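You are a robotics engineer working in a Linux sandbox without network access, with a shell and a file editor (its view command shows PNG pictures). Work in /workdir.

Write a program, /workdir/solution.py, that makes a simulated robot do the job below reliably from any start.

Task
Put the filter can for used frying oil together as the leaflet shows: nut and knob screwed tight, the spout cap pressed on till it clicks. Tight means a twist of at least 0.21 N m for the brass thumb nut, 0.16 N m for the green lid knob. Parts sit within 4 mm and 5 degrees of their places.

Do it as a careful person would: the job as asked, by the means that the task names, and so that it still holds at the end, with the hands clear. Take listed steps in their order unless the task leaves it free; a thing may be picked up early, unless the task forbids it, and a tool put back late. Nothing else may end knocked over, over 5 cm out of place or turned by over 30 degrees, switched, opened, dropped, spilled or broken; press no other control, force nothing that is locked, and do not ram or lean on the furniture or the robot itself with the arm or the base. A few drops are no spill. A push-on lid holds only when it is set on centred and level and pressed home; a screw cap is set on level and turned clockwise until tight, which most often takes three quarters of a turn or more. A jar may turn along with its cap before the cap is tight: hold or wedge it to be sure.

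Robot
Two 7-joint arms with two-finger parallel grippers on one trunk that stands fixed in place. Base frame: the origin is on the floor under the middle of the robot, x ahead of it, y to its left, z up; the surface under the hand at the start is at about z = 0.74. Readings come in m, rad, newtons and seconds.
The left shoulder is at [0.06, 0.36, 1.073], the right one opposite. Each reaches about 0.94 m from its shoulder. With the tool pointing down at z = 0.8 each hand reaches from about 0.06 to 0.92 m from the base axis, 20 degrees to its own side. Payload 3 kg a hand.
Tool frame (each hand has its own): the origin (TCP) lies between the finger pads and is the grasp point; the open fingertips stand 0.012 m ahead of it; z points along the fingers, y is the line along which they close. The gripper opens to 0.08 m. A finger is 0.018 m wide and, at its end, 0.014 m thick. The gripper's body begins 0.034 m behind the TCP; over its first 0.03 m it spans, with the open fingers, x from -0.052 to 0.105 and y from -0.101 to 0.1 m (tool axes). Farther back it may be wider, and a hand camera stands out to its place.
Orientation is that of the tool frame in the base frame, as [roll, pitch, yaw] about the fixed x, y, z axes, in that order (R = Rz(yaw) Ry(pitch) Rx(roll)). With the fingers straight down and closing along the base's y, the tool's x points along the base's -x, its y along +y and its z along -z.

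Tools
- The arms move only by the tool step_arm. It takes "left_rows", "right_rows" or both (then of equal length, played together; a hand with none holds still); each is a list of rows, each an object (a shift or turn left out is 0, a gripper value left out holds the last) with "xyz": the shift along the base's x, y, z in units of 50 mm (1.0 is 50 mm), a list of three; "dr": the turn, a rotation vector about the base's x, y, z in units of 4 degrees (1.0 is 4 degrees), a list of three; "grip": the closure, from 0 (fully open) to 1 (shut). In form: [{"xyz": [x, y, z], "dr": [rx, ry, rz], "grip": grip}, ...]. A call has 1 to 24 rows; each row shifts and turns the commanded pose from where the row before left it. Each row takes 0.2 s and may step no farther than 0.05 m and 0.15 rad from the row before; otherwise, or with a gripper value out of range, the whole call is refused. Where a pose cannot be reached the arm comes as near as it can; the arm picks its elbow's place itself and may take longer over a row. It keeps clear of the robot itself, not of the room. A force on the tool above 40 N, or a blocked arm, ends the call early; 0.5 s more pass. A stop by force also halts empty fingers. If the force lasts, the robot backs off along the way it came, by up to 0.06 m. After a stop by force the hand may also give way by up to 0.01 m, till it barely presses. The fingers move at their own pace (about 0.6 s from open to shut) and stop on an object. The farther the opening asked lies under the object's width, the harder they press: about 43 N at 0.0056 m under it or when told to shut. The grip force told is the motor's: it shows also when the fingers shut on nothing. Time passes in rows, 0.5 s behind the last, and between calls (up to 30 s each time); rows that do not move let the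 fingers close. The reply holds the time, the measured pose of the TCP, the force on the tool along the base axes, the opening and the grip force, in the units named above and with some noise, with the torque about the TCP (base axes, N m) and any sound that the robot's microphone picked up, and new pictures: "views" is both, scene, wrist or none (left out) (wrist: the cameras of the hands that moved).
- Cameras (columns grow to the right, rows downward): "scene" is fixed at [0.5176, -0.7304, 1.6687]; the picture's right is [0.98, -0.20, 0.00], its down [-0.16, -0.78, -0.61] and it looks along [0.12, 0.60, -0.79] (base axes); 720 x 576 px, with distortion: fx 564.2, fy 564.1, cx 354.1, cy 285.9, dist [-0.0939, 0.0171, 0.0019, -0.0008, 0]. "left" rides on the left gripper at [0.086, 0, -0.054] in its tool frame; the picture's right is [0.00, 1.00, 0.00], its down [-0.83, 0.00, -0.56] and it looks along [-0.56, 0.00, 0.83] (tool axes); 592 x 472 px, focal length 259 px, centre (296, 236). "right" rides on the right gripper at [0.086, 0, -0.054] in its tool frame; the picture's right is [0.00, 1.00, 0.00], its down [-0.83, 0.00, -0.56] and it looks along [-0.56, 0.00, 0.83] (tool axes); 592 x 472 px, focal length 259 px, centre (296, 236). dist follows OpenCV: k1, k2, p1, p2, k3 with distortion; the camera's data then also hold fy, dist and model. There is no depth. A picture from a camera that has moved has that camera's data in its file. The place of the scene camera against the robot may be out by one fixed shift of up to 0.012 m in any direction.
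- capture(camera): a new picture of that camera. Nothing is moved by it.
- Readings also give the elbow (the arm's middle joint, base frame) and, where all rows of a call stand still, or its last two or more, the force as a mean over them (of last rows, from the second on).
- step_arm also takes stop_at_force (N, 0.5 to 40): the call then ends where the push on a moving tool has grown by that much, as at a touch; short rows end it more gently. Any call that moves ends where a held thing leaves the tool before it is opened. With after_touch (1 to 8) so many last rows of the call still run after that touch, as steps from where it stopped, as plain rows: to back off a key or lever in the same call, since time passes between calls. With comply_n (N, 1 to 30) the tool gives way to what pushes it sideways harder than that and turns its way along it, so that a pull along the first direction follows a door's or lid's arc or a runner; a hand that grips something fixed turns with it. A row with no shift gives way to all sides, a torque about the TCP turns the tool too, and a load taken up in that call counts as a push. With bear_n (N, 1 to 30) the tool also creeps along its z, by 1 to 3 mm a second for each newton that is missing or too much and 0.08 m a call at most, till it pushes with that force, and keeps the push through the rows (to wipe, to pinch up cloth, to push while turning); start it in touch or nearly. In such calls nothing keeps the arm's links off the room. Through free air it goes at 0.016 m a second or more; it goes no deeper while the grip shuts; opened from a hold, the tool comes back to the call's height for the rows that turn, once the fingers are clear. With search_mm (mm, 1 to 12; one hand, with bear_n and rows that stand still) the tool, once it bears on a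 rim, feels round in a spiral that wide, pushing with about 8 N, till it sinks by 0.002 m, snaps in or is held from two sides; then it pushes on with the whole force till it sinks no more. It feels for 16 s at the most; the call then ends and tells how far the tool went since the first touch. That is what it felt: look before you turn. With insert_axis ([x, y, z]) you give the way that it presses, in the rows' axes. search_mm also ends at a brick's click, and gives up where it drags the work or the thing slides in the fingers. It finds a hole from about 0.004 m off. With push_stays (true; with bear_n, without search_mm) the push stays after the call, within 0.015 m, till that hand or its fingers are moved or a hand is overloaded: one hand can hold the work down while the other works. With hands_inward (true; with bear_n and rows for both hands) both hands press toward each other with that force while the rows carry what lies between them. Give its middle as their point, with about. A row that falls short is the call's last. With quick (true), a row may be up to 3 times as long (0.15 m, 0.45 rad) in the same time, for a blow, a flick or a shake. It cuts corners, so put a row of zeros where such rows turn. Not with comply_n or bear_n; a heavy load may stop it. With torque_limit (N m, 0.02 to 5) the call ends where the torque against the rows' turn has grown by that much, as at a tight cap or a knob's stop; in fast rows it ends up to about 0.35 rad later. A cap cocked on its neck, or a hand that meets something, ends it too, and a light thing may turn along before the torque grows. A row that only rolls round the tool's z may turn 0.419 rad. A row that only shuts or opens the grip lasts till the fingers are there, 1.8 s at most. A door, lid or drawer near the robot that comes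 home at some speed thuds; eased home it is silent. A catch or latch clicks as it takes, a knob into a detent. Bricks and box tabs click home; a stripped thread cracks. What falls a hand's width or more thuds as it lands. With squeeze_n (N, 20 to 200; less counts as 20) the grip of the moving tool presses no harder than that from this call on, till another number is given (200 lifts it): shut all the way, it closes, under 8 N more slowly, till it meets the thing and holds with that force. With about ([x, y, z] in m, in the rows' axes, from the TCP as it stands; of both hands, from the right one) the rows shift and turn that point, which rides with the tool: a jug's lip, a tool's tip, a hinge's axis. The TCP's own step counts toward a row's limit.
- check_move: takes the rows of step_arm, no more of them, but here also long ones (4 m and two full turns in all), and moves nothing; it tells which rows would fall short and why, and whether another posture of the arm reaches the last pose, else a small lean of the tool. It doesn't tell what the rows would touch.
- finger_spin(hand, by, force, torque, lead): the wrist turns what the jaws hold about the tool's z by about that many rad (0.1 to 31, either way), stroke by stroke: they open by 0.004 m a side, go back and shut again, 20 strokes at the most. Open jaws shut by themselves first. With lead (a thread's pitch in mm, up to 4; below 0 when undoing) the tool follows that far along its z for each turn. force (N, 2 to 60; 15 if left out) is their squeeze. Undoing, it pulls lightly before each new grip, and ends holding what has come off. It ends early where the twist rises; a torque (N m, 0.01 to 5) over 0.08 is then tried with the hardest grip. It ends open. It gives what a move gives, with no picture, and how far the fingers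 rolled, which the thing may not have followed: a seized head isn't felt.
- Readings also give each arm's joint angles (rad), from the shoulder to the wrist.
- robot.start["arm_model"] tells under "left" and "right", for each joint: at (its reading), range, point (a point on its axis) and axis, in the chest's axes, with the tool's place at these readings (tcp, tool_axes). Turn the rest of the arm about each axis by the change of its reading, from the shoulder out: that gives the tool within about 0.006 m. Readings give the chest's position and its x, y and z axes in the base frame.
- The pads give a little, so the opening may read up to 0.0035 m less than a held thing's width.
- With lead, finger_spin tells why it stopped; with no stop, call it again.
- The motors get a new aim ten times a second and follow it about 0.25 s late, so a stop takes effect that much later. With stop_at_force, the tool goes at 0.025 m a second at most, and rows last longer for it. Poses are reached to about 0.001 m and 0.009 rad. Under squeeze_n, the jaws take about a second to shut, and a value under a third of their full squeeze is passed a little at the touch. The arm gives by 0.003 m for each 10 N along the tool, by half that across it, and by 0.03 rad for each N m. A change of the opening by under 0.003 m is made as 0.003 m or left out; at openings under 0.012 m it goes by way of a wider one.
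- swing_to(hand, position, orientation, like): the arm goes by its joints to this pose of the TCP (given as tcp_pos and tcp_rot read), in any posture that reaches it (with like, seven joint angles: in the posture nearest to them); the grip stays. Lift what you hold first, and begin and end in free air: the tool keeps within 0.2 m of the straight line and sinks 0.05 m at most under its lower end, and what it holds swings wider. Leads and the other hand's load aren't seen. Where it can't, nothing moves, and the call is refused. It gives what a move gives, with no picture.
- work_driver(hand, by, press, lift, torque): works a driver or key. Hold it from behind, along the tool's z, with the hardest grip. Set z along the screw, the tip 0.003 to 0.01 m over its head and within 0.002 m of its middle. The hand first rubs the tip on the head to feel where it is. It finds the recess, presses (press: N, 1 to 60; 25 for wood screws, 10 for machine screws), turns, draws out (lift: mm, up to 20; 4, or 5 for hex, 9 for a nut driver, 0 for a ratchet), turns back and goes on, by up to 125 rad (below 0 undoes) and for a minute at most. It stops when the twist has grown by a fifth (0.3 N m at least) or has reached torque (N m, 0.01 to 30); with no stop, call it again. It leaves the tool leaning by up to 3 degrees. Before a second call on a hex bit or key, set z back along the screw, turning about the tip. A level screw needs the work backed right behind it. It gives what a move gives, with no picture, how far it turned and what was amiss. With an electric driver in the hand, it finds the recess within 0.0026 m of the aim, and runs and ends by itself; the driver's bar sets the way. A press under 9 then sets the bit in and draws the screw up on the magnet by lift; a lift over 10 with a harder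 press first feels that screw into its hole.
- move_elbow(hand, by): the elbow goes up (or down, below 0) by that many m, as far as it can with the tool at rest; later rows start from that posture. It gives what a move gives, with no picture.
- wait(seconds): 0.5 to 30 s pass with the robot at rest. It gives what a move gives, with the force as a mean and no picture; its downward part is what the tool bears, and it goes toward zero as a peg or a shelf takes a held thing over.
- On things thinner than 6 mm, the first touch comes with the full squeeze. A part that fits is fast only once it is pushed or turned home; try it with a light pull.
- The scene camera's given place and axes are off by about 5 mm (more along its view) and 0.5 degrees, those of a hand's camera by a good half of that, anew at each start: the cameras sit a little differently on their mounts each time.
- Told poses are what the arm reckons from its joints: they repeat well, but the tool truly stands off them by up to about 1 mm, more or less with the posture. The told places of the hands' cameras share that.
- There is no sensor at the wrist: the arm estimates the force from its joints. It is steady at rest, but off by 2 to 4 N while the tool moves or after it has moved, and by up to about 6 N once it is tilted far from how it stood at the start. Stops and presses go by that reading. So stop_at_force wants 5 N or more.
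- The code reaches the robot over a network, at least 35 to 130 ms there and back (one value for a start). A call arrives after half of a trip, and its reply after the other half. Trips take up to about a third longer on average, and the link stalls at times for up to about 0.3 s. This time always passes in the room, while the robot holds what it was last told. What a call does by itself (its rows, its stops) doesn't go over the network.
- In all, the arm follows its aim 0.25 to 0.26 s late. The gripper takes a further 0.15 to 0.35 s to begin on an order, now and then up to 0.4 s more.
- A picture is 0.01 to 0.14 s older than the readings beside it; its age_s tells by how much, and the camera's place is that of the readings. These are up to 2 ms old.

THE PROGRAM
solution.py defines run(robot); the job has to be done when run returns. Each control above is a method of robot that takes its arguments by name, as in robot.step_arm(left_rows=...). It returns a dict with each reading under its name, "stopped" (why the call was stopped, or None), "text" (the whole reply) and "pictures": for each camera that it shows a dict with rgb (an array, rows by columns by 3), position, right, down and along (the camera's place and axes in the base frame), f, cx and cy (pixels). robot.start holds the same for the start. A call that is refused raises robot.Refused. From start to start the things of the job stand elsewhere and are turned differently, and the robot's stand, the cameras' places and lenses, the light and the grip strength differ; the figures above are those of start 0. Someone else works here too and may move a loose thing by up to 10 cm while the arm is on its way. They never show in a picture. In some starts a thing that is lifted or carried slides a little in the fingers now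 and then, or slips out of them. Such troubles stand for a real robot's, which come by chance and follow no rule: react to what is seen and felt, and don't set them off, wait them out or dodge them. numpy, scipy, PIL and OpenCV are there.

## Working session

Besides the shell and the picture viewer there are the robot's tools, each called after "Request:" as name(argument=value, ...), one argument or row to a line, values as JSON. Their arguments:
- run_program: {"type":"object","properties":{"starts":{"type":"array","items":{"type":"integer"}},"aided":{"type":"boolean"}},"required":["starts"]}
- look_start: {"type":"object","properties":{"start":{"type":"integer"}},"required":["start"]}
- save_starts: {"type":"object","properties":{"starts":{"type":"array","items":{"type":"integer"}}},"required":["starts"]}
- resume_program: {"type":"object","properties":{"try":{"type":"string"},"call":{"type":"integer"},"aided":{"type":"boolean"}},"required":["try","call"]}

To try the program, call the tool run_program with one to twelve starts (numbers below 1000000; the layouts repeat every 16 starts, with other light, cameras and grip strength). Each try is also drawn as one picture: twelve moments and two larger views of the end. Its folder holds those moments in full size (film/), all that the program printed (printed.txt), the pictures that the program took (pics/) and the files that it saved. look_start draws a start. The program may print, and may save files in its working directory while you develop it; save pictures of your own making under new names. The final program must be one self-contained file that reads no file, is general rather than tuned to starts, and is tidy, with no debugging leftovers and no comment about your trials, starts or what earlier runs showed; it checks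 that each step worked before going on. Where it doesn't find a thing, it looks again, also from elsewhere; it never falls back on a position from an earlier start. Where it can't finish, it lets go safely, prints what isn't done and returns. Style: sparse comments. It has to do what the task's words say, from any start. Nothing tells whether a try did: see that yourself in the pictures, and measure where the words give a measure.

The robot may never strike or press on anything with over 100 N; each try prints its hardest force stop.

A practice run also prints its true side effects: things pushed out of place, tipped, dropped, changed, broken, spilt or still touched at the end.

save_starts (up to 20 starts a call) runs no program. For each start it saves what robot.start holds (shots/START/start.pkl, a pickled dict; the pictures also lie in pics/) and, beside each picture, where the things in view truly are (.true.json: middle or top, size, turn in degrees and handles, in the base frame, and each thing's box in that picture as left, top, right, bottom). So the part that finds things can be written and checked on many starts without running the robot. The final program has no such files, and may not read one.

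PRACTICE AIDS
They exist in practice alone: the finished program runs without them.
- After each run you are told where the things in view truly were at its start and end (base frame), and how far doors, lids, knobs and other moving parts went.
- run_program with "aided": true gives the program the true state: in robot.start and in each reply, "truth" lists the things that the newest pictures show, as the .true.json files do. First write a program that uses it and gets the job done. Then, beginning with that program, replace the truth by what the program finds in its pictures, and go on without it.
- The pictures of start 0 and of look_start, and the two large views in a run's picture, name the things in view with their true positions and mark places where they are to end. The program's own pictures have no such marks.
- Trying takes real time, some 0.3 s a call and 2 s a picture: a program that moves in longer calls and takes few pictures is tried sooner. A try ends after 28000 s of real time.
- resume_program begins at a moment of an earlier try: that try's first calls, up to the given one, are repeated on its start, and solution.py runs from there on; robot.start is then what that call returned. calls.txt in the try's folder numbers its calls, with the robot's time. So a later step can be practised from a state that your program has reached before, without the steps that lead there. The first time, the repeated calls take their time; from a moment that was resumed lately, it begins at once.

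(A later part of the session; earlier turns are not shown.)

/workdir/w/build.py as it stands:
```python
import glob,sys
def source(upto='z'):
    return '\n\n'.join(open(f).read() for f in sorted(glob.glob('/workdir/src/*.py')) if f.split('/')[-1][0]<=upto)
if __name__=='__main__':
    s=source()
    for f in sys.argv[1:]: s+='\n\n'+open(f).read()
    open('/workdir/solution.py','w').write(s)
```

View /workdir/runs/051_start127/film.png

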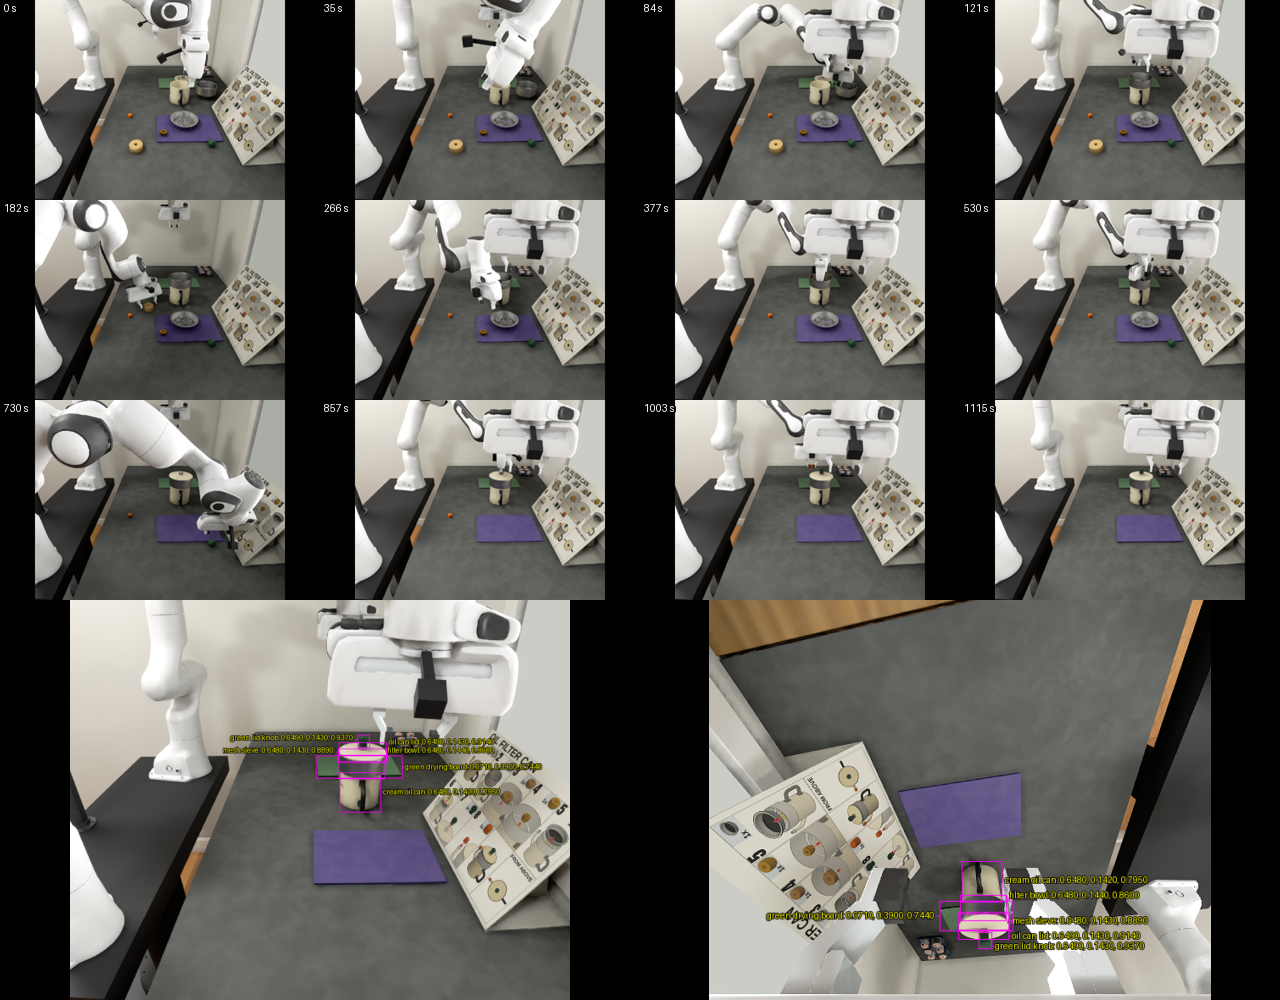

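```bash
cd /workdir && python - <<'EOF'
L=[l.split() for l in open('runs/051_start127/calls.txt')]
t=[0]+[float(l[1]) for l in L]
import glob,os
pics=sorted(int(os.path.basename(f).split('_')[0]) for f in glob.glob('runs/051_start127/pics/*.png'))
print(len(pics),pics[:10])
for k in range(0,len(L),20):
    print(k+1, f'{t[k]:.0f}s', ' '.join(f'{t[i+1]-t[i]:.1f}' for i in range(k,min(k+20,len(L)))))
EOF
python w/build.py w/debug.py
```

```text
81 [0, 0, 0, 5, 8, 13, 23, 26, 30, 36]
1 0s 3.8 2.0 0.8 0.8 2.2 1.2 0.7 1.8 1.4 1.2 0.8 1.8 1.8 1.8 0.8 4.0 0.8 0.8 2.2 1.2
21 32s 0.8 2.6 1.2 0.7 19.6 1.2 4.1 0.8 4.9 0.8 4.5 1.1 1.4 0.8 1.2 0.8 0.8 0.8 2.8 0.8
41 84s 0.8 0.8 0.7 1.4 0.8 2.2 0.8 4.3 0.8 1.1 0.8 0.8 0.8 1.8 0.9 5.4 1.3 0.8 1.2 1.5
61 113s 2.3 0.8 4.6 0.8 7.3 1.0 3.8 4.0 0.8 2.2 1.3 0.8 7.2 1.7 1.0 0.8 1.2 0.7 0.8 0.8
81 156s 2.6 0.8 0.8 1.7 0.8 1.9 0.8 6.9 2.4 0.8 4.1 0.8 1.2 1.6 5.6 0.8 1.4 4.7 2.9 0.7
101 200s 4.5 1.0 0.8 6.0 2.4 1.2 0.8 0.9 0.8 0.8 2.6 0.8 0.8 0.7 0.8 1.7 0.8 2.0 1.1 4.5
121 235s 0.8 3.4 0.8 0.8 0.8 0.8 5.0 1.1 1.6 2.0 0.8 4.5 0.8 1.6 3.1 1.1 2.6 0.7 5.3 1.9
141 274s 0.8 11.6 1.2 2.5 1.3 0.8 1.0 0.8 0.8 0.8 2.7 0.8 0.8 0.8 0.8 1.2 0.8 2.0 0.8 5.6
161 312s 4.6 0.8 1.1 0.8 0.8 0.7 3.0 0.8 0.8 0.8 0.8 2.4 5.5 1.5 1.0 5.5 2.3 0.8 1.7 7.0
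181 355s 1.6 1.0 5.4 2.2 0.8 0.8 0.8 1.7 7.4 1.4 0.9 5.5 2.1 0.8 0.8 1.8 6.1 1.6 1.0 5.4
201 404s 2.4 0.8 1.7 5.4 1.6 1.0 5.4 2.1 0.8 0.8 1.7 5.4 1.4 1.0 5.4 2.1 0.8 1.5 6.2 1.6
221 453s 1.0 5.4 2.2 0.7 0.8 0.9 0.8 1.9 5.8 1.6 1.0 5.4 2.2 1.0 0.7 0.8 0.8 1.7 5.9 1.8
241 496s 1.0 5.4 2.2 0.8 1.7 2.9 1.6 1.0 2.2 0.8 1.7 3.7 1.2 1.0 1.2 0.8 0.8 0.7 0.8 1.2
261 528s 1.7 1.2 1.0 3.2 0.8 0.9 1.7 1.5 1.2 1.0 1.6 3.1 0.8 4.7 0.8 4.4 1.0 4.1 1.7 0.8
281 565s 4.6 0.8 4.8 3.8 1.2 0.8 1.1 0.9 0.7 0.8 2.6 0.8 0.8 0.8 0.8 1.3 0.8 2.0 0.8 4.7
301 600s 1.2 0.8 1.0 0.8 0.8 0.8 1.8 2.8 0.7 1.4 1.8 3.3 0.8 4.8 0.8 5.1 1.4 3.3 1.8 0.8
321 636s 4.5 0.7 4.0 3.6 1.2 0.8 1.0 0.8 0.8 0.8 2.8 0.8 0.8 0.8 1.7 0.7 2.0 0.8 5.4 0.8
341 671s 1.0 0.8 0.8 0.8 1.8 0.7 0.9 0.8 3.4 0.7 1.3 1.5 2.2 0.7 4.0 0.8 5.6 1.7 3.3 5.4
361 709s 0.8 5.4 0.8 13.3 1.5 1.9 1.2 0.8 0.9 1.2 0.8 0.8 2.6 0.8 0.8 0.8 0.8 1.2 0.8 1.9
381 748s 0.8 6.0 2.0 4.3 0.8 1.2 1.5 5.5 1.4 1.2 4.5 4.6 0.7 4.5 1.2 0.8 6.0 2.6 1.2 0.8
401 800s 1.1 0.8 0.8 0.8 2.8 0.8 0.8 0.7 0.8 1.8 0.8 2.0 0.8 5.6 2.2 0.8 1.0 0.8 0.8 1.8
421 828s 0.8 0.8 3.2 5.0 1.6 1.0 5.4 2.3 0.8 0.8 1.7 5.4 1.4 1.0 5.4 2.2 0.8 1.6 8.6 1.6
441 879s 1.0 5.4 2.2 0.8 1.5 5.3 1.6 1.0 5.4 2.2 0.8 1.2 4.0 1.7 1.0 4.2 0.8 1.7 1.6 1.2
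461 924s 1.0 2.8 0.8 1.7 1.5 1.2 1.0 1.6 1.6 0.8 4.5 0.8 1.6 2.4 0.8 5.3 0.8 1.5 3.2 5.4
481 964s 1.0 0.8 5.3 1.7 1.0 0.8 4.3 2.2 1.9 0.8 0.9 0.8 0.8 0.8 2.6 0.8 0.8 0.8 0.8 1.1
501 994s 0.8 2.1 0.8 5.7 1.8 3.0 0.8 4.4 5.4 1.1 0.8 0.8 0.8 0.8 2.6 0.8 0.8 1.7 0.8 1.0
521 1031s 0.8 0.8 1.8 0.7 0.8 0.8 0.8 3.4 1.2 1.2 1.2 1.2 1.2 1.2 2.0 1.6 1.2 1.6 5.0 2.6
541 1062s 0.8 4.5 0.8 1.5 3.3 0.8 4.8 0.8 1.4 3.0 0.8 0.8 0.8 0.8 2.8 0.8 0.8 0.8 0.8 2.4
561 1095s 0.9 1.7 1.2 1.6 1.4 2.4 0.8 4.8 0.8 4.3
```

Request:
run_program(
  starts=[127],
)

```text
start 127: the program ran to its end; ended at 1109 s after 568 calls; force stops 0; side effects: none; picture: runs/052_start127/film.png
truly, at the start (base frame, m): cream oil can middle [0.646, 0.143, 0.795], turned -93.0 degrees; filter bowl middle [0.825, 0.199, 0.78], turned 152.0 degrees; filter cartridge middle [0.418, -0.264, 0.754], turned -162.0 degrees; mesh sieve middle [0.643, -0.095, 0.761], turned 3.0 degrees; oil can lid middle [0.711, 0.44, 0.766], turned -141.0 degrees; brass thumb nut middle [0.535, -0.183, 0.757], turned 90.0 degrees; green lid knob middle [0.742, -0.248, 0.755], turned -147.0 degrees; spout cap middle [0.362, -0.036, 0.749], turned -74.0 degrees; purple drying board middle [0.655, -0.128, 0.744], turned -90.0 degrees; filter can leaflet middle [0.929, -0.15, 0.873], turned -89.0 degrees; green drying board middle [0.671, 0.39, 0.744], turned -88.0 degrees
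truly, at the end (base frame, m): cream oil can middle [0.649, 0.142, 0.795], turned -92.0 degrees; filter bowl middle [0.649, 0.142, 0.86], turned 55.0 degrees; mesh sieve middle [0.649, 0.144, 0.889], turned 2.0 degrees; oil can lid middle [0.648, 0.144, 0.914], turned 116.0 degrees; green lid knob middle [0.648, 0.144, 0.937], turned -31.0 degrees; spout cap middle [0.652, 0.249, 0.845], turned 0.0 degrees; green drying board middle [0.671, 0.39, 0.744], turned -88.0 degrees
The can is put together.
```

```bash
cd /workdir && cat > solution.py <<'EOF'
def show(r):
    print(round(r['t'],1), [round(v*1000,1) for v in r['left_tcp_pos']], r['left_contact_force'], r['right_contact_force'], r['left_opening'], r.get('stopped'), [l for l in r['text'].splitlines() if l.startswith('heard')])
def run(robot):
    show(robot.start)
    z={"xyz":[0,0,0]}
    for k in range(7):
        show(robot.step_arm(left_rows=[{"xyz":[0,0,-1.2/50]},z,z]))
EOF
grep -h -E "lowered|snap|pressed" runs/05[02]_*/dbg.txt | grep -B2 pressed | cut -c1-160
```

```text
[1475 c744 v118 r1356]   lowered to [ 0.5 -0.   1.4] F [0.9 1.8 2.2]
[1480 c748 v118 r1365]   >> heard: snap
[1481 c749 v118 r1367]   pressed [652.2  93.3 851.8] [-2.6  2.9 11.3] [-1.5  0.  -2.6]
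--
[1477 c688 v108 r1411]   lowered to [0.6 0.5 1.2] F [-1.5 -0.8  3.5]
[1482 c692 v108 r1424]   >> heard: snap
[1484 c693 v108 r1427]   pressed [569.5 211.9 850.6] [-4.6 -0.5 13.7] [-0.5 -2.9  1.2]
--
[1276 c624 v91 r1161]   lowered to [-0.1 -0.8  1.2] F [ 1.4 -1.   2.4]
[1282 c629 v91 r1173]   >> heard: snap
[1283 c630 v91 r1176]   pressed [701.7  61.7 851.2] [-2.4  0.2 13. ] [-2.1  1.2 -2.3]
--
[1311 c638 v97 r1164]   lowered to [ 0.3 -0.8  1.3] F [ 0.1 -1.6  2.3]
[1316 c642 v97 r1175]   >> heard: snap
[1317 c643 v97 r1177]   pressed [653.2 107.9 852. ] [-2.6 -1.4 12.2] [-0.8  1.4 -2. ]
--
[1038 c529 v72 r1096]   lowered to [ 0.5 -0.1  1.2] F [ 0.8 -0.4 -0.1]
[1043 c533 v72 r1112]   >> heard: snap
[1044 c534 v72 r1116]   pressed [652.4 249.3 851.5] [-2.1  0.9  9.7] [1.3 2.7 1.6]
```

Request:
resume_program(
  try="051_start127",
  call=528,
)

```text
start 127: the program ran to its end; ended at 1049 s after 7 calls; force stops 1, the hardest at 40 N; side effects: op cap is still touched; op can is still touched; picture: runs/053_start127/film.png
truly, at the start (base frame, m): cream oil can middle [0.646, 0.143, 0.795], turned -93.0 degrees; filter bowl middle [0.825, 0.199, 0.78], turned 152.0 degrees; filter cartridge middle [0.418, -0.264, 0.754], turned -162.0 degrees; mesh sieve middle [0.643, -0.095, 0.761], turned 3.0 degrees; oil can lid middle [0.711, 0.44, 0.766], turned -141.0 degrees; brass thumb nut middle [0.535, -0.183, 0.757], turned 90.0 degrees; green lid knob middle [0.742, -0.248, 0.755], turned -147.0 degrees; spout cap middle [0.362, -0.036, 0.749], turned -74.0 degrees; purple drying board middle [0.655, -0.128, 0.744], turned -90.0 degrees; filter can leaflet middle [0.929, -0.15, 0.873], turned -89.0 degrees; green drying board middle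 [0.671, 0.39, 0.744], turned -88.0 degrees
truly, at the end (base frame, m): cream oil can middle [0.648, 0.142, 0.795], turned -93.0 degrees; filter bowl middle [0.648, 0.144, 0.86], turned 14.0 degrees; mesh sieve middle [0.649, 0.143, 0.89], turned -39.0 degrees; oil can lid middle [0.649, 0.143, 0.915], turned 149.0 degrees; green lid knob middle [0.649, 0.143, 0.937], turned 0.0 degrees; spout cap middle [0.653, 0.249, 0.845], turned 15.0 degrees; green drying board middle [0.671, 0.39, 0.744], turned -88.0 degrees; purple drying board middle [0.655, -0.128, 0.744], turned -90.0 degrees; filter can leaflet middle [0.929, -0.15, 0.873], turned -89.0 degrees; whiting steak middle [0.892, 0.559, 0.757], turned -84.0 degrees; whiting steak middle [0.948, 0.561, 0.757], turned 98.0 degrees
1040.8 [652.4, 248.6, 853.4] [1.2, 1.1, -0.1] [1.3, 0.5, 1.2] 0.0211 stopped in row 14 (left hand): the force on the tool changed by as much as was asked; the commanded pose now lies on the row's line, as far along as the tool got []
1042.0 [652.4, 248.5, 853.4] [1.3, 0.6, 2.0] [1.0, 0.2, 1.2] 0.0211 None []
1043.2 [652.4, 248.5, 853.3] [0.9, 1.0, 3.7] [1.2, 0.6, 1.3] 0.0211 None []
1044.4 [652.6, 248.5, 853.2] [-0.5, 0.8, 8.3] [1.2, 0.6, 1.3] 0.0211 None []
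1045.6 [652.5, 248.5, 853.0] [0.6, 0.9, 9.8] [1.2, 0.8, 1.3] 0.0211 None []
1046.8 [652.2, 248.5, 851.9] [-3.1, 1.5, 10.8] [0.9, 0.9, 1.1] 0.0211 None ['heard: snap']
1048.0 [652.4, 248.5, 851.9] [-3.2, 1.3, 12.3] [0.5, 0.9, 1.3] 0.0211 None []
1049.2 [652.5, 248.6, 851.9] [-4.4, 1.5, 14.4] [0.5, 1.4, 0.8] 0.0211 None []
```

```bash
cd /workdir && cp w/final_c.py solution.py && python - <<'EOF'
L=[l.split() for l in open('runs/052_start127/calls.txt')]
t=[0]+[float(l[1]) for l in L]
for k in range(0,len(L),20):
    print(k+1, f'{t[k]:.0f}s', ' '.join(f'{t[i+1]-t[i]:.1f}' for i in range(k,min(k+20,len(L)))))
EOF
grep -E "^\[[^]]*\] [A-Z]|strokes|lowered" runs/052_start127/dbg.txt | cut -c1-330
```

```text
1 0s 3.8 2.0 0.8 0.8 2.2 1.2 0.7 2.1 1.4 1.0 0.8 1.8 1.8 1.7 0.8 4.0 0.8 0.8 2.2 1.2
21 32s 0.8 2.6 1.2 0.8 18.8 1.2 4.1 0.8 4.9 0.8 4.1 1.2 1.6 0.8 1.0 0.8 0.9 0.8 2.6 0.8
41 82s 0.7 0.8 0.8 1.3 0.8 2.1 0.8 4.2 0.8 1.1 0.8 0.8 0.8 1.8 0.8 0.8 0.8 0.7 5.5 1.3
61 110s 0.9 1.0 1.6 2.3 0.8 4.5 0.7 6.6 1.2 3.9 4.0 0.8 2.1 1.3 0.8 7.4 1.8 1.0 0.7 1.2
81 155s 0.8 2.6 0.7 0.8 0.8 0.8 1.7 0.8 1.9 0.8 6.7 2.2 0.8 4.1 0.8 1.2 1.8 5.7 0.8 1.6
101 192s 4.7 2.6 0.8 4.5 1.8 1.0 0.8 5.3 2.4 1.2 0.8 0.9 0.8 0.7 0.8 2.6 0.8 0.8 0.8 0.8
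121 227s 1.7 0.8 2.0 0.8 4.6 0.8 1.1 0.8 0.8 0.8 3.0 0.7 0.8 0.8 0.8 5.0 1.0 1.6 1.9 0.8
141 258s 4.7 0.7 1.7 3.0 2.6 0.8 5.3 1.1 1.8 0.8 11.1 0.8 2.5 1.4 0.8 1.2 0.7 0.8 0.8 2.8
161 303s 0.8 0.7 0.8 0.8 1.7 0.8 2.0 0.8 5.6 4.0 0.8 1.1 0.8 0.8 0.8 3.0 0.8 0.7 0.8 0.8
181 331s 2.1 5.0 1.6 1.0 5.5 2.6 0.8 1.7 5.4 1.6 1.0 5.4 2.1 0.8 1.7 6.6 1.6 1.0 5.4 2.2
201 386s 0.8 1.4 5.7 1.5 1.0 5.3 2.2 0.8 0.8 1.7 5.4 1.6 1.0 5.4 2.1 0.8 1.5 5.4 1.6 1.0
221 433s 5.5 2.2 0.8 2.2 5.4 2.4 1.0 5.3 2.3 0.8 1.7 8.2 1.6 1.0 5.4 2.2 0.7 1.4 5.2 1.4
241 490s 1.0 5.0 0.8 1.2 1.8 1.2 1.0 1.2 0.7 0.8 1.8 3.7 1.6 1.0 3.5 0.8 1.7 1.6 1.2 1.0
261 523s 2.8 0.8 1.2 4.3 1.2 1.0 1.6 1.6 0.8 4.5 0.8 5.7 1.1 3.9 1.8 0.8 4.5 0.8 4.0 3.7
281 570s 1.4 0.8 1.1 0.8 2.6 0.8 0.8 0.8 1.4 0.7 2.0 0.8 4.8 1.1 0.8 1.1 0.8 0.8 0.8 1.7
301 596s 0.8 0.8 0.8 0.8 2.7 0.8 1.2 1.6 3.2 0.8 5.0 0.8 5.1 1.4 3.3 1.8 0.8 4.6 0.8 3.9
321 636s 3.6 1.2 0.8 1.0 0.8 0.8 0.8 2.6 0.8 0.8 1.0 0.7 1.7 0.8 2.1 0.8 5.2 0.8 1.2 0.8
341 665s 0.7 0.9 1.7 0.8 0.8 0.8 0.8 3.3 0.8 1.1 1.8 2.1 0.8 3.9 0.8 6.3 1.6 3.3 5.4 0.8
361 703s 5.3 0.8 15.6 1.4 2.0 1.2 0.8 1.1 0.8 0.8 0.8 2.6 0.8 0.8 1.6 0.8 2.1 0.8 6.1 1.6
381 751s 4.4 0.7 1.2 1.8 5.5 1.3 1.4 4.5 4.6 0.8 4.5 0.8 0.8 5.7 2.4 1.2 0.8 0.9 0.8 0.8
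401 796s 0.8 2.8 0.8 0.8 0.8 0.8 1.2 0.7 2.1 0.8 5.7 2.4 0.8 1.3 0.7 0.8 0.8 1.8 0.8 0.8
421 824s 0.8 0.8 3.3 6.0 1.6 1.0 5.4 2.6 0.8 1.7 5.4 1.6 1.0 5.5 2.4 0.7 1.7 5.8 1.6 1.0
441 874s 5.4 2.2 0.8 1.4 6.2 1.6 1.0 5.5 2.2 0.9 1.6 3.4 1.6 1.0 4.0 0.8 0.8 1.7 2.5 1.0
461 920s 1.0 2.3 0.8 1.7 1.7 1.2 1.0 1.6 1.9 0.8 4.6 0.8 1.7 2.3 0.8 5.3 0.8 1.5 3.3 5.4
481 960s 1.0 0.8 5.4 1.4 1.0 0.8 4.4 2.2 1.9 0.8 1.2 0.8 0.8 0.8 2.8 0.8 0.7 0.8 1.0 1.4
501 991s 0.8 2.0 0.8 5.7 1.2 3.0 0.8 4.2 5.4 1.2 0.8 0.8 0.8 0.7 2.8 0.8 0.8 1.7 0.8 1.0
521 1027s 0.8 0.8 0.8 1.8 0.8 0.9 0.8 0.8 3.4 1.1 1.2 1.2 1.2 1.2 1.6 1.6 1.2 1.8 5.0 2.3
541 1058s 0.7 4.5 0.8 1.8 2.7 0.8 4.8 0.8 1.5 3.0 0.8 0.8 0.7 0.8 2.8 0.8 0.8 2.6 0.8 1.7
561 1092s 1.0 1.5 1.3 2.6 0.8 5.1 0.7 4.4
[0 c0 v0 r0] SURVEY 
[37 c24 v6 r38] PICK BOWL
[90 c47 v11 r74] PUT_IN LEFT
[110 c60 v12 r99]   lowered to [-0.2  0.  -0.7] F [1.  2.  0.8]
[114 c63 v12 r102] CHECK_FITTED LEFT BOWL
[122 c67 v14 r110] PICK CARTRIDGE
[166 c90 v19 r153] PUT_IN RIGHT
[166 c90 v19 r153] PUT_DOWN RIGHT
[176 c93 v19 r167] SET_DOWN RIGHT
[184 c97 v19 r176] PICK CARTRIDGE
[232 c124 v24 r224] PUT_IN LEFT
[252 c136 v25 r250]   lowered to [ 0.4  0.  12.3] F [-0.6  2.4 -0.1]
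[255 c138 v25 r252] CHECK_FITTED LEFT CARTRIDGE
[263 c142 v27 r262] PICK NUT
[311 c168 v32 r305] PUT_IN LEFT
[333 c181 v33 r329]   lowered to [-0.4  0.2  7.2] F [ 0.3  1.1 -0.5]
[536 c267 v33 r577]   strokes L8@875.1 L8@876.5 L8@876.9 L8@875.1 L8@874.6 L8@874.0 L8@872.2 L8@872.3 L8@871.5*19 L8@871.1*6 L8@869.9 s16@870.0*5 s16@869.8*11
[536 c267 v33 r577] CHECK_FITTED LEFT NUT
[543 c271 v35 r583] PICK SIEVE
[584 c292 v40 r612] PUT_IN RIGHT
[601 c305 v41 r633]   lowered to [-0.1 -0.3 17.9] F [-0.6  3.6  1.9]
[605 c308 v41 r637] CHECK_FITTED RIGHT SIEVE
[615 c312 v43 r645] PICK LID
[657 c336 v48 r683] PUT_IN LEFT
[675 c348 v49 r703]   lowered to [ 0.1 -0.  -2.1] F [-0.3  2.7 -0.9]
[678 c351 v49 r707] CHECK_FITTED LEFT LID
[686 c355 v51 r714] PICK KNOB
[743 c378 v56 r768] PUT_IN RIGHT
[743 c378 v56 r768] PUT_DOWN RIGHT
[751 c380 v56 r777] SET_DOWN RIGHT
[759 c384 v56 r784] PICK KNOB
[808 c410 v61 r819] PUT_IN LEFT
[828 c423 v62 r840]   lowered to [ 0.4 -0.1  3. ] F [ 1.2  1.  -0.9]
[931 c468 v62 r961]   strokes L8@948.6 L8@948.6 L8@947.9 L8@947.0 L8@946.9 s16@946.7*8 s16@946.5*6
[931 c468 v62 r961] CHECK_FITTED LEFT KNOB
[939 c472 v64 r968] PICK CAP
[995 c503 v71 r1014] PUT_IN LEFT
[1005 c506 v71 r1026] TAKE_HANDLE RIGHT
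[1038 c529 v72 r1096]   lowered to [ 0.5 -0.1  1.2] F [ 0.8 -0.4 -0.1]
[1055 c539 v72 r1134] CHECK_FITTED LEFT CAP
[1064 c543 v74 r1142] CENTRE_LID 
[1074 c548 v76 r1151] REACH_SCREW KNOB
[1109 c568 v78 r1180] END bowl | cartridge | nut | sieve | lid | knob | cap cpu 69 elbow y max 0.3979
```

```bash
cd /workdir && cat > solution.py <<'EOF'
def run(robot):
    r = robot.start
    print(round(r['t'],1), r['left_tcp_pos'], r['left_contact_force'], r['left_opening'], r['right_tcp_pos'], r['right_contact_force'], r.get('stopped'))
EOF
```

```text
(no output)
```

Request:
resume_program(
  try="051_start127",
  call=246,
)

```text
start 127: the program ran to its end; ended at 510 s after 0 calls; force stops 0; side effects: op nut is still touched; picture: runs/054_start127/film.png
truly, at the start (base frame, m): cream oil can middle [0.646, 0.143, 0.795], turned -93.0 degrees; filter bowl middle [0.825, 0.199, 0.78], turned 152.0 degrees; filter cartridge middle [0.418, -0.264, 0.754], turned -162.0 degrees; mesh sieve middle [0.643, -0.095, 0.761], turned 3.0 degrees; oil can lid middle [0.711, 0.44, 0.766], turned -141.0 degrees; brass thumb nut middle [0.535, -0.183, 0.757], turned 90.0 degrees; green lid knob middle [0.742, -0.248, 0.755], turned -147.0 degrees; spout cap middle [0.362, -0.036, 0.749], turned -74.0 degrees; purple drying board middle [0.655, -0.128, 0.744], turned -90.0 degrees; filter can leaflet middle [0.929, -0.15, 0.873], turned -89.0 degrees; green drying board middle [0.671, 0.39, 0.744], turned -88.0 degrees
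truly, at the end (base frame, m): cream oil can middle [0.647, 0.142, 0.795], turned -93.0 degrees; filter bowl middle [0.646, 0.144, 0.86], turned 91.0 degrees; mesh sieve middle [0.643, -0.095, 0.761], turned 2.0 degrees; oil can lid middle [0.711, 0.44, 0.766], turned -141.0 degrees; green lid knob middle [0.742, -0.248, 0.755], turned -147.0 degrees; spout cap middle [0.362, -0.036, 0.749], turned -74.0 degrees; green drying board middle [0.671, 0.39, 0.744], turned -88.0 degrees; purple drying board middle [0.655, -0.128, 0.744], turned -90.0 degrees; filter can leaflet middle [0.929, -0.15, 0.873], turned -89.0 degrees
509.5 [0.6463, 0.1443, 0.87] [0.4, 1.6, 7.8] 0.0286 [0.6198, -0.3996, 1.1501] [0.6, 3.3, -1.7] None
```

Request:
resume_program(
  try="051_start127",
  call=439,
)

```text
start 127: the program ran to its end; ended at 878 s after 0 calls; force stops 1, the hardest at 40 N; side effects: op knob is still touched; picture: runs/055_start127/film.png
truly, at the start (base frame, m): cream oil can middle [0.646, 0.143, 0.795], turned -93.0 degrees; filter bowl middle [0.825, 0.199, 0.78], turned 152.0 degrees; filter cartridge middle [0.418, -0.264, 0.754], turned -162.0 degrees; mesh sieve middle [0.643, -0.095, 0.761], turned 3.0 degrees; oil can lid middle [0.711, 0.44, 0.766], turned -141.0 degrees; brass thumb nut middle [0.535, -0.183, 0.757], turned 90.0 degrees; green lid knob middle [0.742, -0.248, 0.755], turned -147.0 degrees; spout cap middle [0.362, -0.036, 0.749], turned -74.0 degrees; purple drying board middle [0.655, -0.128, 0.744], turned -90.0 degrees; filter can leaflet middle [0.929, -0.15, 0.873], turned -89.0 degrees; green drying board middle [0.671, 0.39, 0.744], turned -88.0 degrees
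truly, at the end (base frame, m): cream oil can middle [0.647, 0.142, 0.795], turned -93.0 degrees; filter bowl middle [0.647, 0.144, 0.86], turned 14.0 degrees; filter cartridge middle [0.646, 0.144, 0.838], turned 150.0 degrees; mesh sieve middle [0.647, 0.144, 0.889], turned -29.0 degrees; oil can lid middle [0.648, 0.143, 0.914], turned -158.0 degrees; brass thumb nut middle [0.647, 0.144, 0.861], turned 86.0 degrees; green lid knob middle [0.648, 0.143, 0.938], turned 43.0 degrees; spout cap middle [0.362, -0.036, 0.749], turned -74.0 degrees; green drying board middle [0.671, 0.39, 0.744], turned -88.0 degrees; purple drying board middle [0.655, -0.128, 0.744], turned -90.0 degrees; filter can leaflet middle [0.929, -0.15, 0.873], turned -89.0 degrees
877.6 [0.647, 0.1435, 0.9479] [-2.5, 1.3, 10.1] 0.0307 [0.6193, -0.3998, 1.15] [-1.5, 2.0, -1.8] None
```

Request:
resume_program(
  try="051_start127",
  call=268,
)

```text
start 127: the program ran to its end; ended at 540 s after 0 calls; force stops 1, the hardest at 40 N; side effects: op nut is still touched; picture: runs/056_start127/film.png
truly, at the start (base frame, m): cream oil can middle [0.646, 0.143, 0.795], turned -93.0 degrees; filter bowl middle [0.825, 0.199, 0.78], turned 152.0 degrees; filter cartridge middle [0.418, -0.264, 0.754], turned -162.0 degrees; mesh sieve middle [0.643, -0.095, 0.761], turned 3.0 degrees; oil can lid middle [0.711, 0.44, 0.766], turned -141.0 degrees; brass thumb nut middle [0.535, -0.183, 0.757], turned 90.0 degrees; green lid knob middle [0.742, -0.248, 0.755], turned -147.0 degrees; spout cap middle [0.362, -0.036, 0.749], turned -74.0 degrees; purple drying board middle [0.655, -0.128, 0.744], turned -90.0 degrees; filter can leaflet middle [0.929, -0.15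, 0.873], turned -89.0 degrees; green drying board middle [0.671, 0.39, 0.744], turned -88.0 degrees
truly, at the end (base frame, m): cream oil can middle [0.647, 0.142, 0.795], turned -93.0 degrees; filter bowl middle [0.647, 0.144, 0.86], turned 14.0 degrees; filter cartridge middle [0.646, 0.144, 0.838], turned 150.0 degrees; mesh sieve middle [0.643, -0.095, 0.761], turned 2.0 degrees; brass thumb nut middle [0.647, 0.144, 0.861], turned 86.0 degrees; green lid knob middle [0.742, -0.248, 0.755], turned -147.0 degrees; spout cap middle [0.362, -0.036, 0.749], turned -74.0 degrees; green drying board middle [0.671, 0.39, 0.744], turned -88.0 degrees; purple drying board middle [0.655, -0.128, 0.744], turned -90.0 degrees; filter can leaflet middle [0.929, -0.15, 0.873], turned -89.0 degrees
540.2 [0.6464, 0.1444, 0.87] [-0.3, 1.9, 0.9] 0.0293 [0.62, -0.3995, 1.1501] [-0.6, 0.9, -1.3] stopped in row 5 (left hand): the torque grew by the amount asked; the commanded pose is now the measured one
```

Request:
resume_program(
  try="051_start127",
  call=252,
)

```text
start 127: the program ran to its end; ended at 521 s after 0 calls; force stops 0; side effects: op nut is still touched; picture: runs/057_start127/film.png
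truly, at the start (base frame, m): cream oil can middle [0.646, 0.143, 0.795], turned -93.0 degrees; filter bowl middle [0.825, 0.199, 0.78], turned 152.0 degrees; filter cartridge middle [0.418, -0.264, 0.754], turned -162.0 degrees; mesh sieve middle [0.643, -0.095, 0.761], turned 3.0 degrees; oil can lid middle [0.711, 0.44, 0.766], turned -141.0 degrees; brass thumb nut middle [0.535, -0.183, 0.757], turned 90.0 degrees; green lid knob middle [0.742, -0.248, 0.755], turned -147.0 degrees; spout cap middle [0.362, -0.036, 0.749], turned -74.0 degrees; purple drying board middle [0.655, -0.128, 0.744], turned -90.0 degrees; filter can leaflet middle [0.929, -0.15, 0.873], turned -89.0 degrees; green drying board middle [0.671, 0.39, 0.744], turned -88.0 degrees
truly, at the end (base frame, m): cream oil can middle [0.647, 0.142, 0.795], turned -93.0 degrees; filter bowl middle [0.648, 0.143, 0.86], turned 14.0 degrees; filter cartridge middle [0.647, 0.144, 0.838], turned 150.0 degrees; mesh sieve middle [0.643, -0.095, 0.761], turned 2.0 degrees; oil can lid middle [0.711, 0.44, 0.766], turned -141.0 degrees; brass thumb nut middle [0.648, 0.143, 0.861], turned 86.0 degrees; green lid knob middle [0.742, -0.248, 0.755], turned -147.0 degrees; spout cap middle [0.362, -0.036, 0.749], turned -74.0 degrees; green drying board middle [0.671, 0.39, 0.744], turned -88.0 degrees; purple drying board middle [0.655, -0.128, 0.744], turned -90.0 degrees; filter can leaflet middle [0.929, -0.15, 0.873], turned -89.0 degrees
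520.5 [0.6476, 0.1435, 0.87] [-0.5, 0.9, 1.8] 0.0286 [0.6199, -0.3995, 1.15] [0.0, 1.7, -2.3] stopped in row 13 (left hand): the torque grew by the amount asked; the commanded pose is now the measured one
```

Request:
resume_program(
  try="051_start127",
  call=261,
)

```text
start 127: the program ran to its end; ended at 530 s after 0 calls; force stops 1, the hardest at 40 N; side effects: op nut is still touched; picture: runs/058_start127/film.png
truly, at the start (base frame, m): cream oil can middle [0.646, 0.143, 0.795], turned -93.0 degrees; filter bowl middle [0.825, 0.199, 0.78], turned 152.0 degrees; filter cartridge middle [0.418, -0.264, 0.754], turned -162.0 degrees; mesh sieve middle [0.643, -0.095, 0.761], turned 3.0 degrees; oil can lid middle [0.711, 0.44, 0.766], turned -141.0 degrees; brass thumb nut middle [0.535, -0.183, 0.757], turned 90.0 degrees; green lid knob middle [0.742, -0.248, 0.755], turned -147.0 degrees; spout cap middle [0.362, -0.036, 0.749], turned -74.0 degrees; purple drying board middle [0.655, -0.128, 0.744], turned -90.0 degrees; filter can leaflet middle [0.929, -0.15, 0.873], turned -89.0 degrees; green drying board middle [0.671, 0.39, 0.744], turned -88.0 degrees
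truly, at the end (base frame, m): cream oil can middle [0.647, 0.142, 0.795], turned -93.0 degrees; filter bowl middle [0.648, 0.143, 0.86], turned 13.0 degrees; filter cartridge middle [0.647, 0.143, 0.838], turned 149.0 degrees; mesh sieve middle [0.643, -0.095, 0.761], turned 2.0 degrees; oil can lid middle [0.711, 0.44, 0.766], turned -141.0 degrees; brass thumb nut middle [0.648, 0.143, 0.861], turned 85.0 degrees; green lid knob middle [0.742, -0.248, 0.755], turned -147.0 degrees; spout cap middle [0.362, -0.036, 0.749], turned -74.0 degrees; green drying board middle [0.671, 0.39, 0.744], turned -88.0 degrees; purple drying board middle [0.655, -0.128, 0.744], turned -90.0 degrees; filter can leaflet middle [0.929, -0.15, 0.873], turned -89.0 degrees
529.9 [0.6474, 0.1436, 0.87] [-0.8, 2.2, 0.5] 0.0293 [0.62, -0.3996, 1.1499] [-0.6, 0.6, -1.5] stopped in row 6 (left hand): the force on the tool passed its limit at 40 N (the readings are from after the stop); the commanded pose is now the measured one
```

```bash
cd /workdir && python w/build.py && cmp solution.py w/final_c.py && echo "final restored"
```

```text
final restored
```

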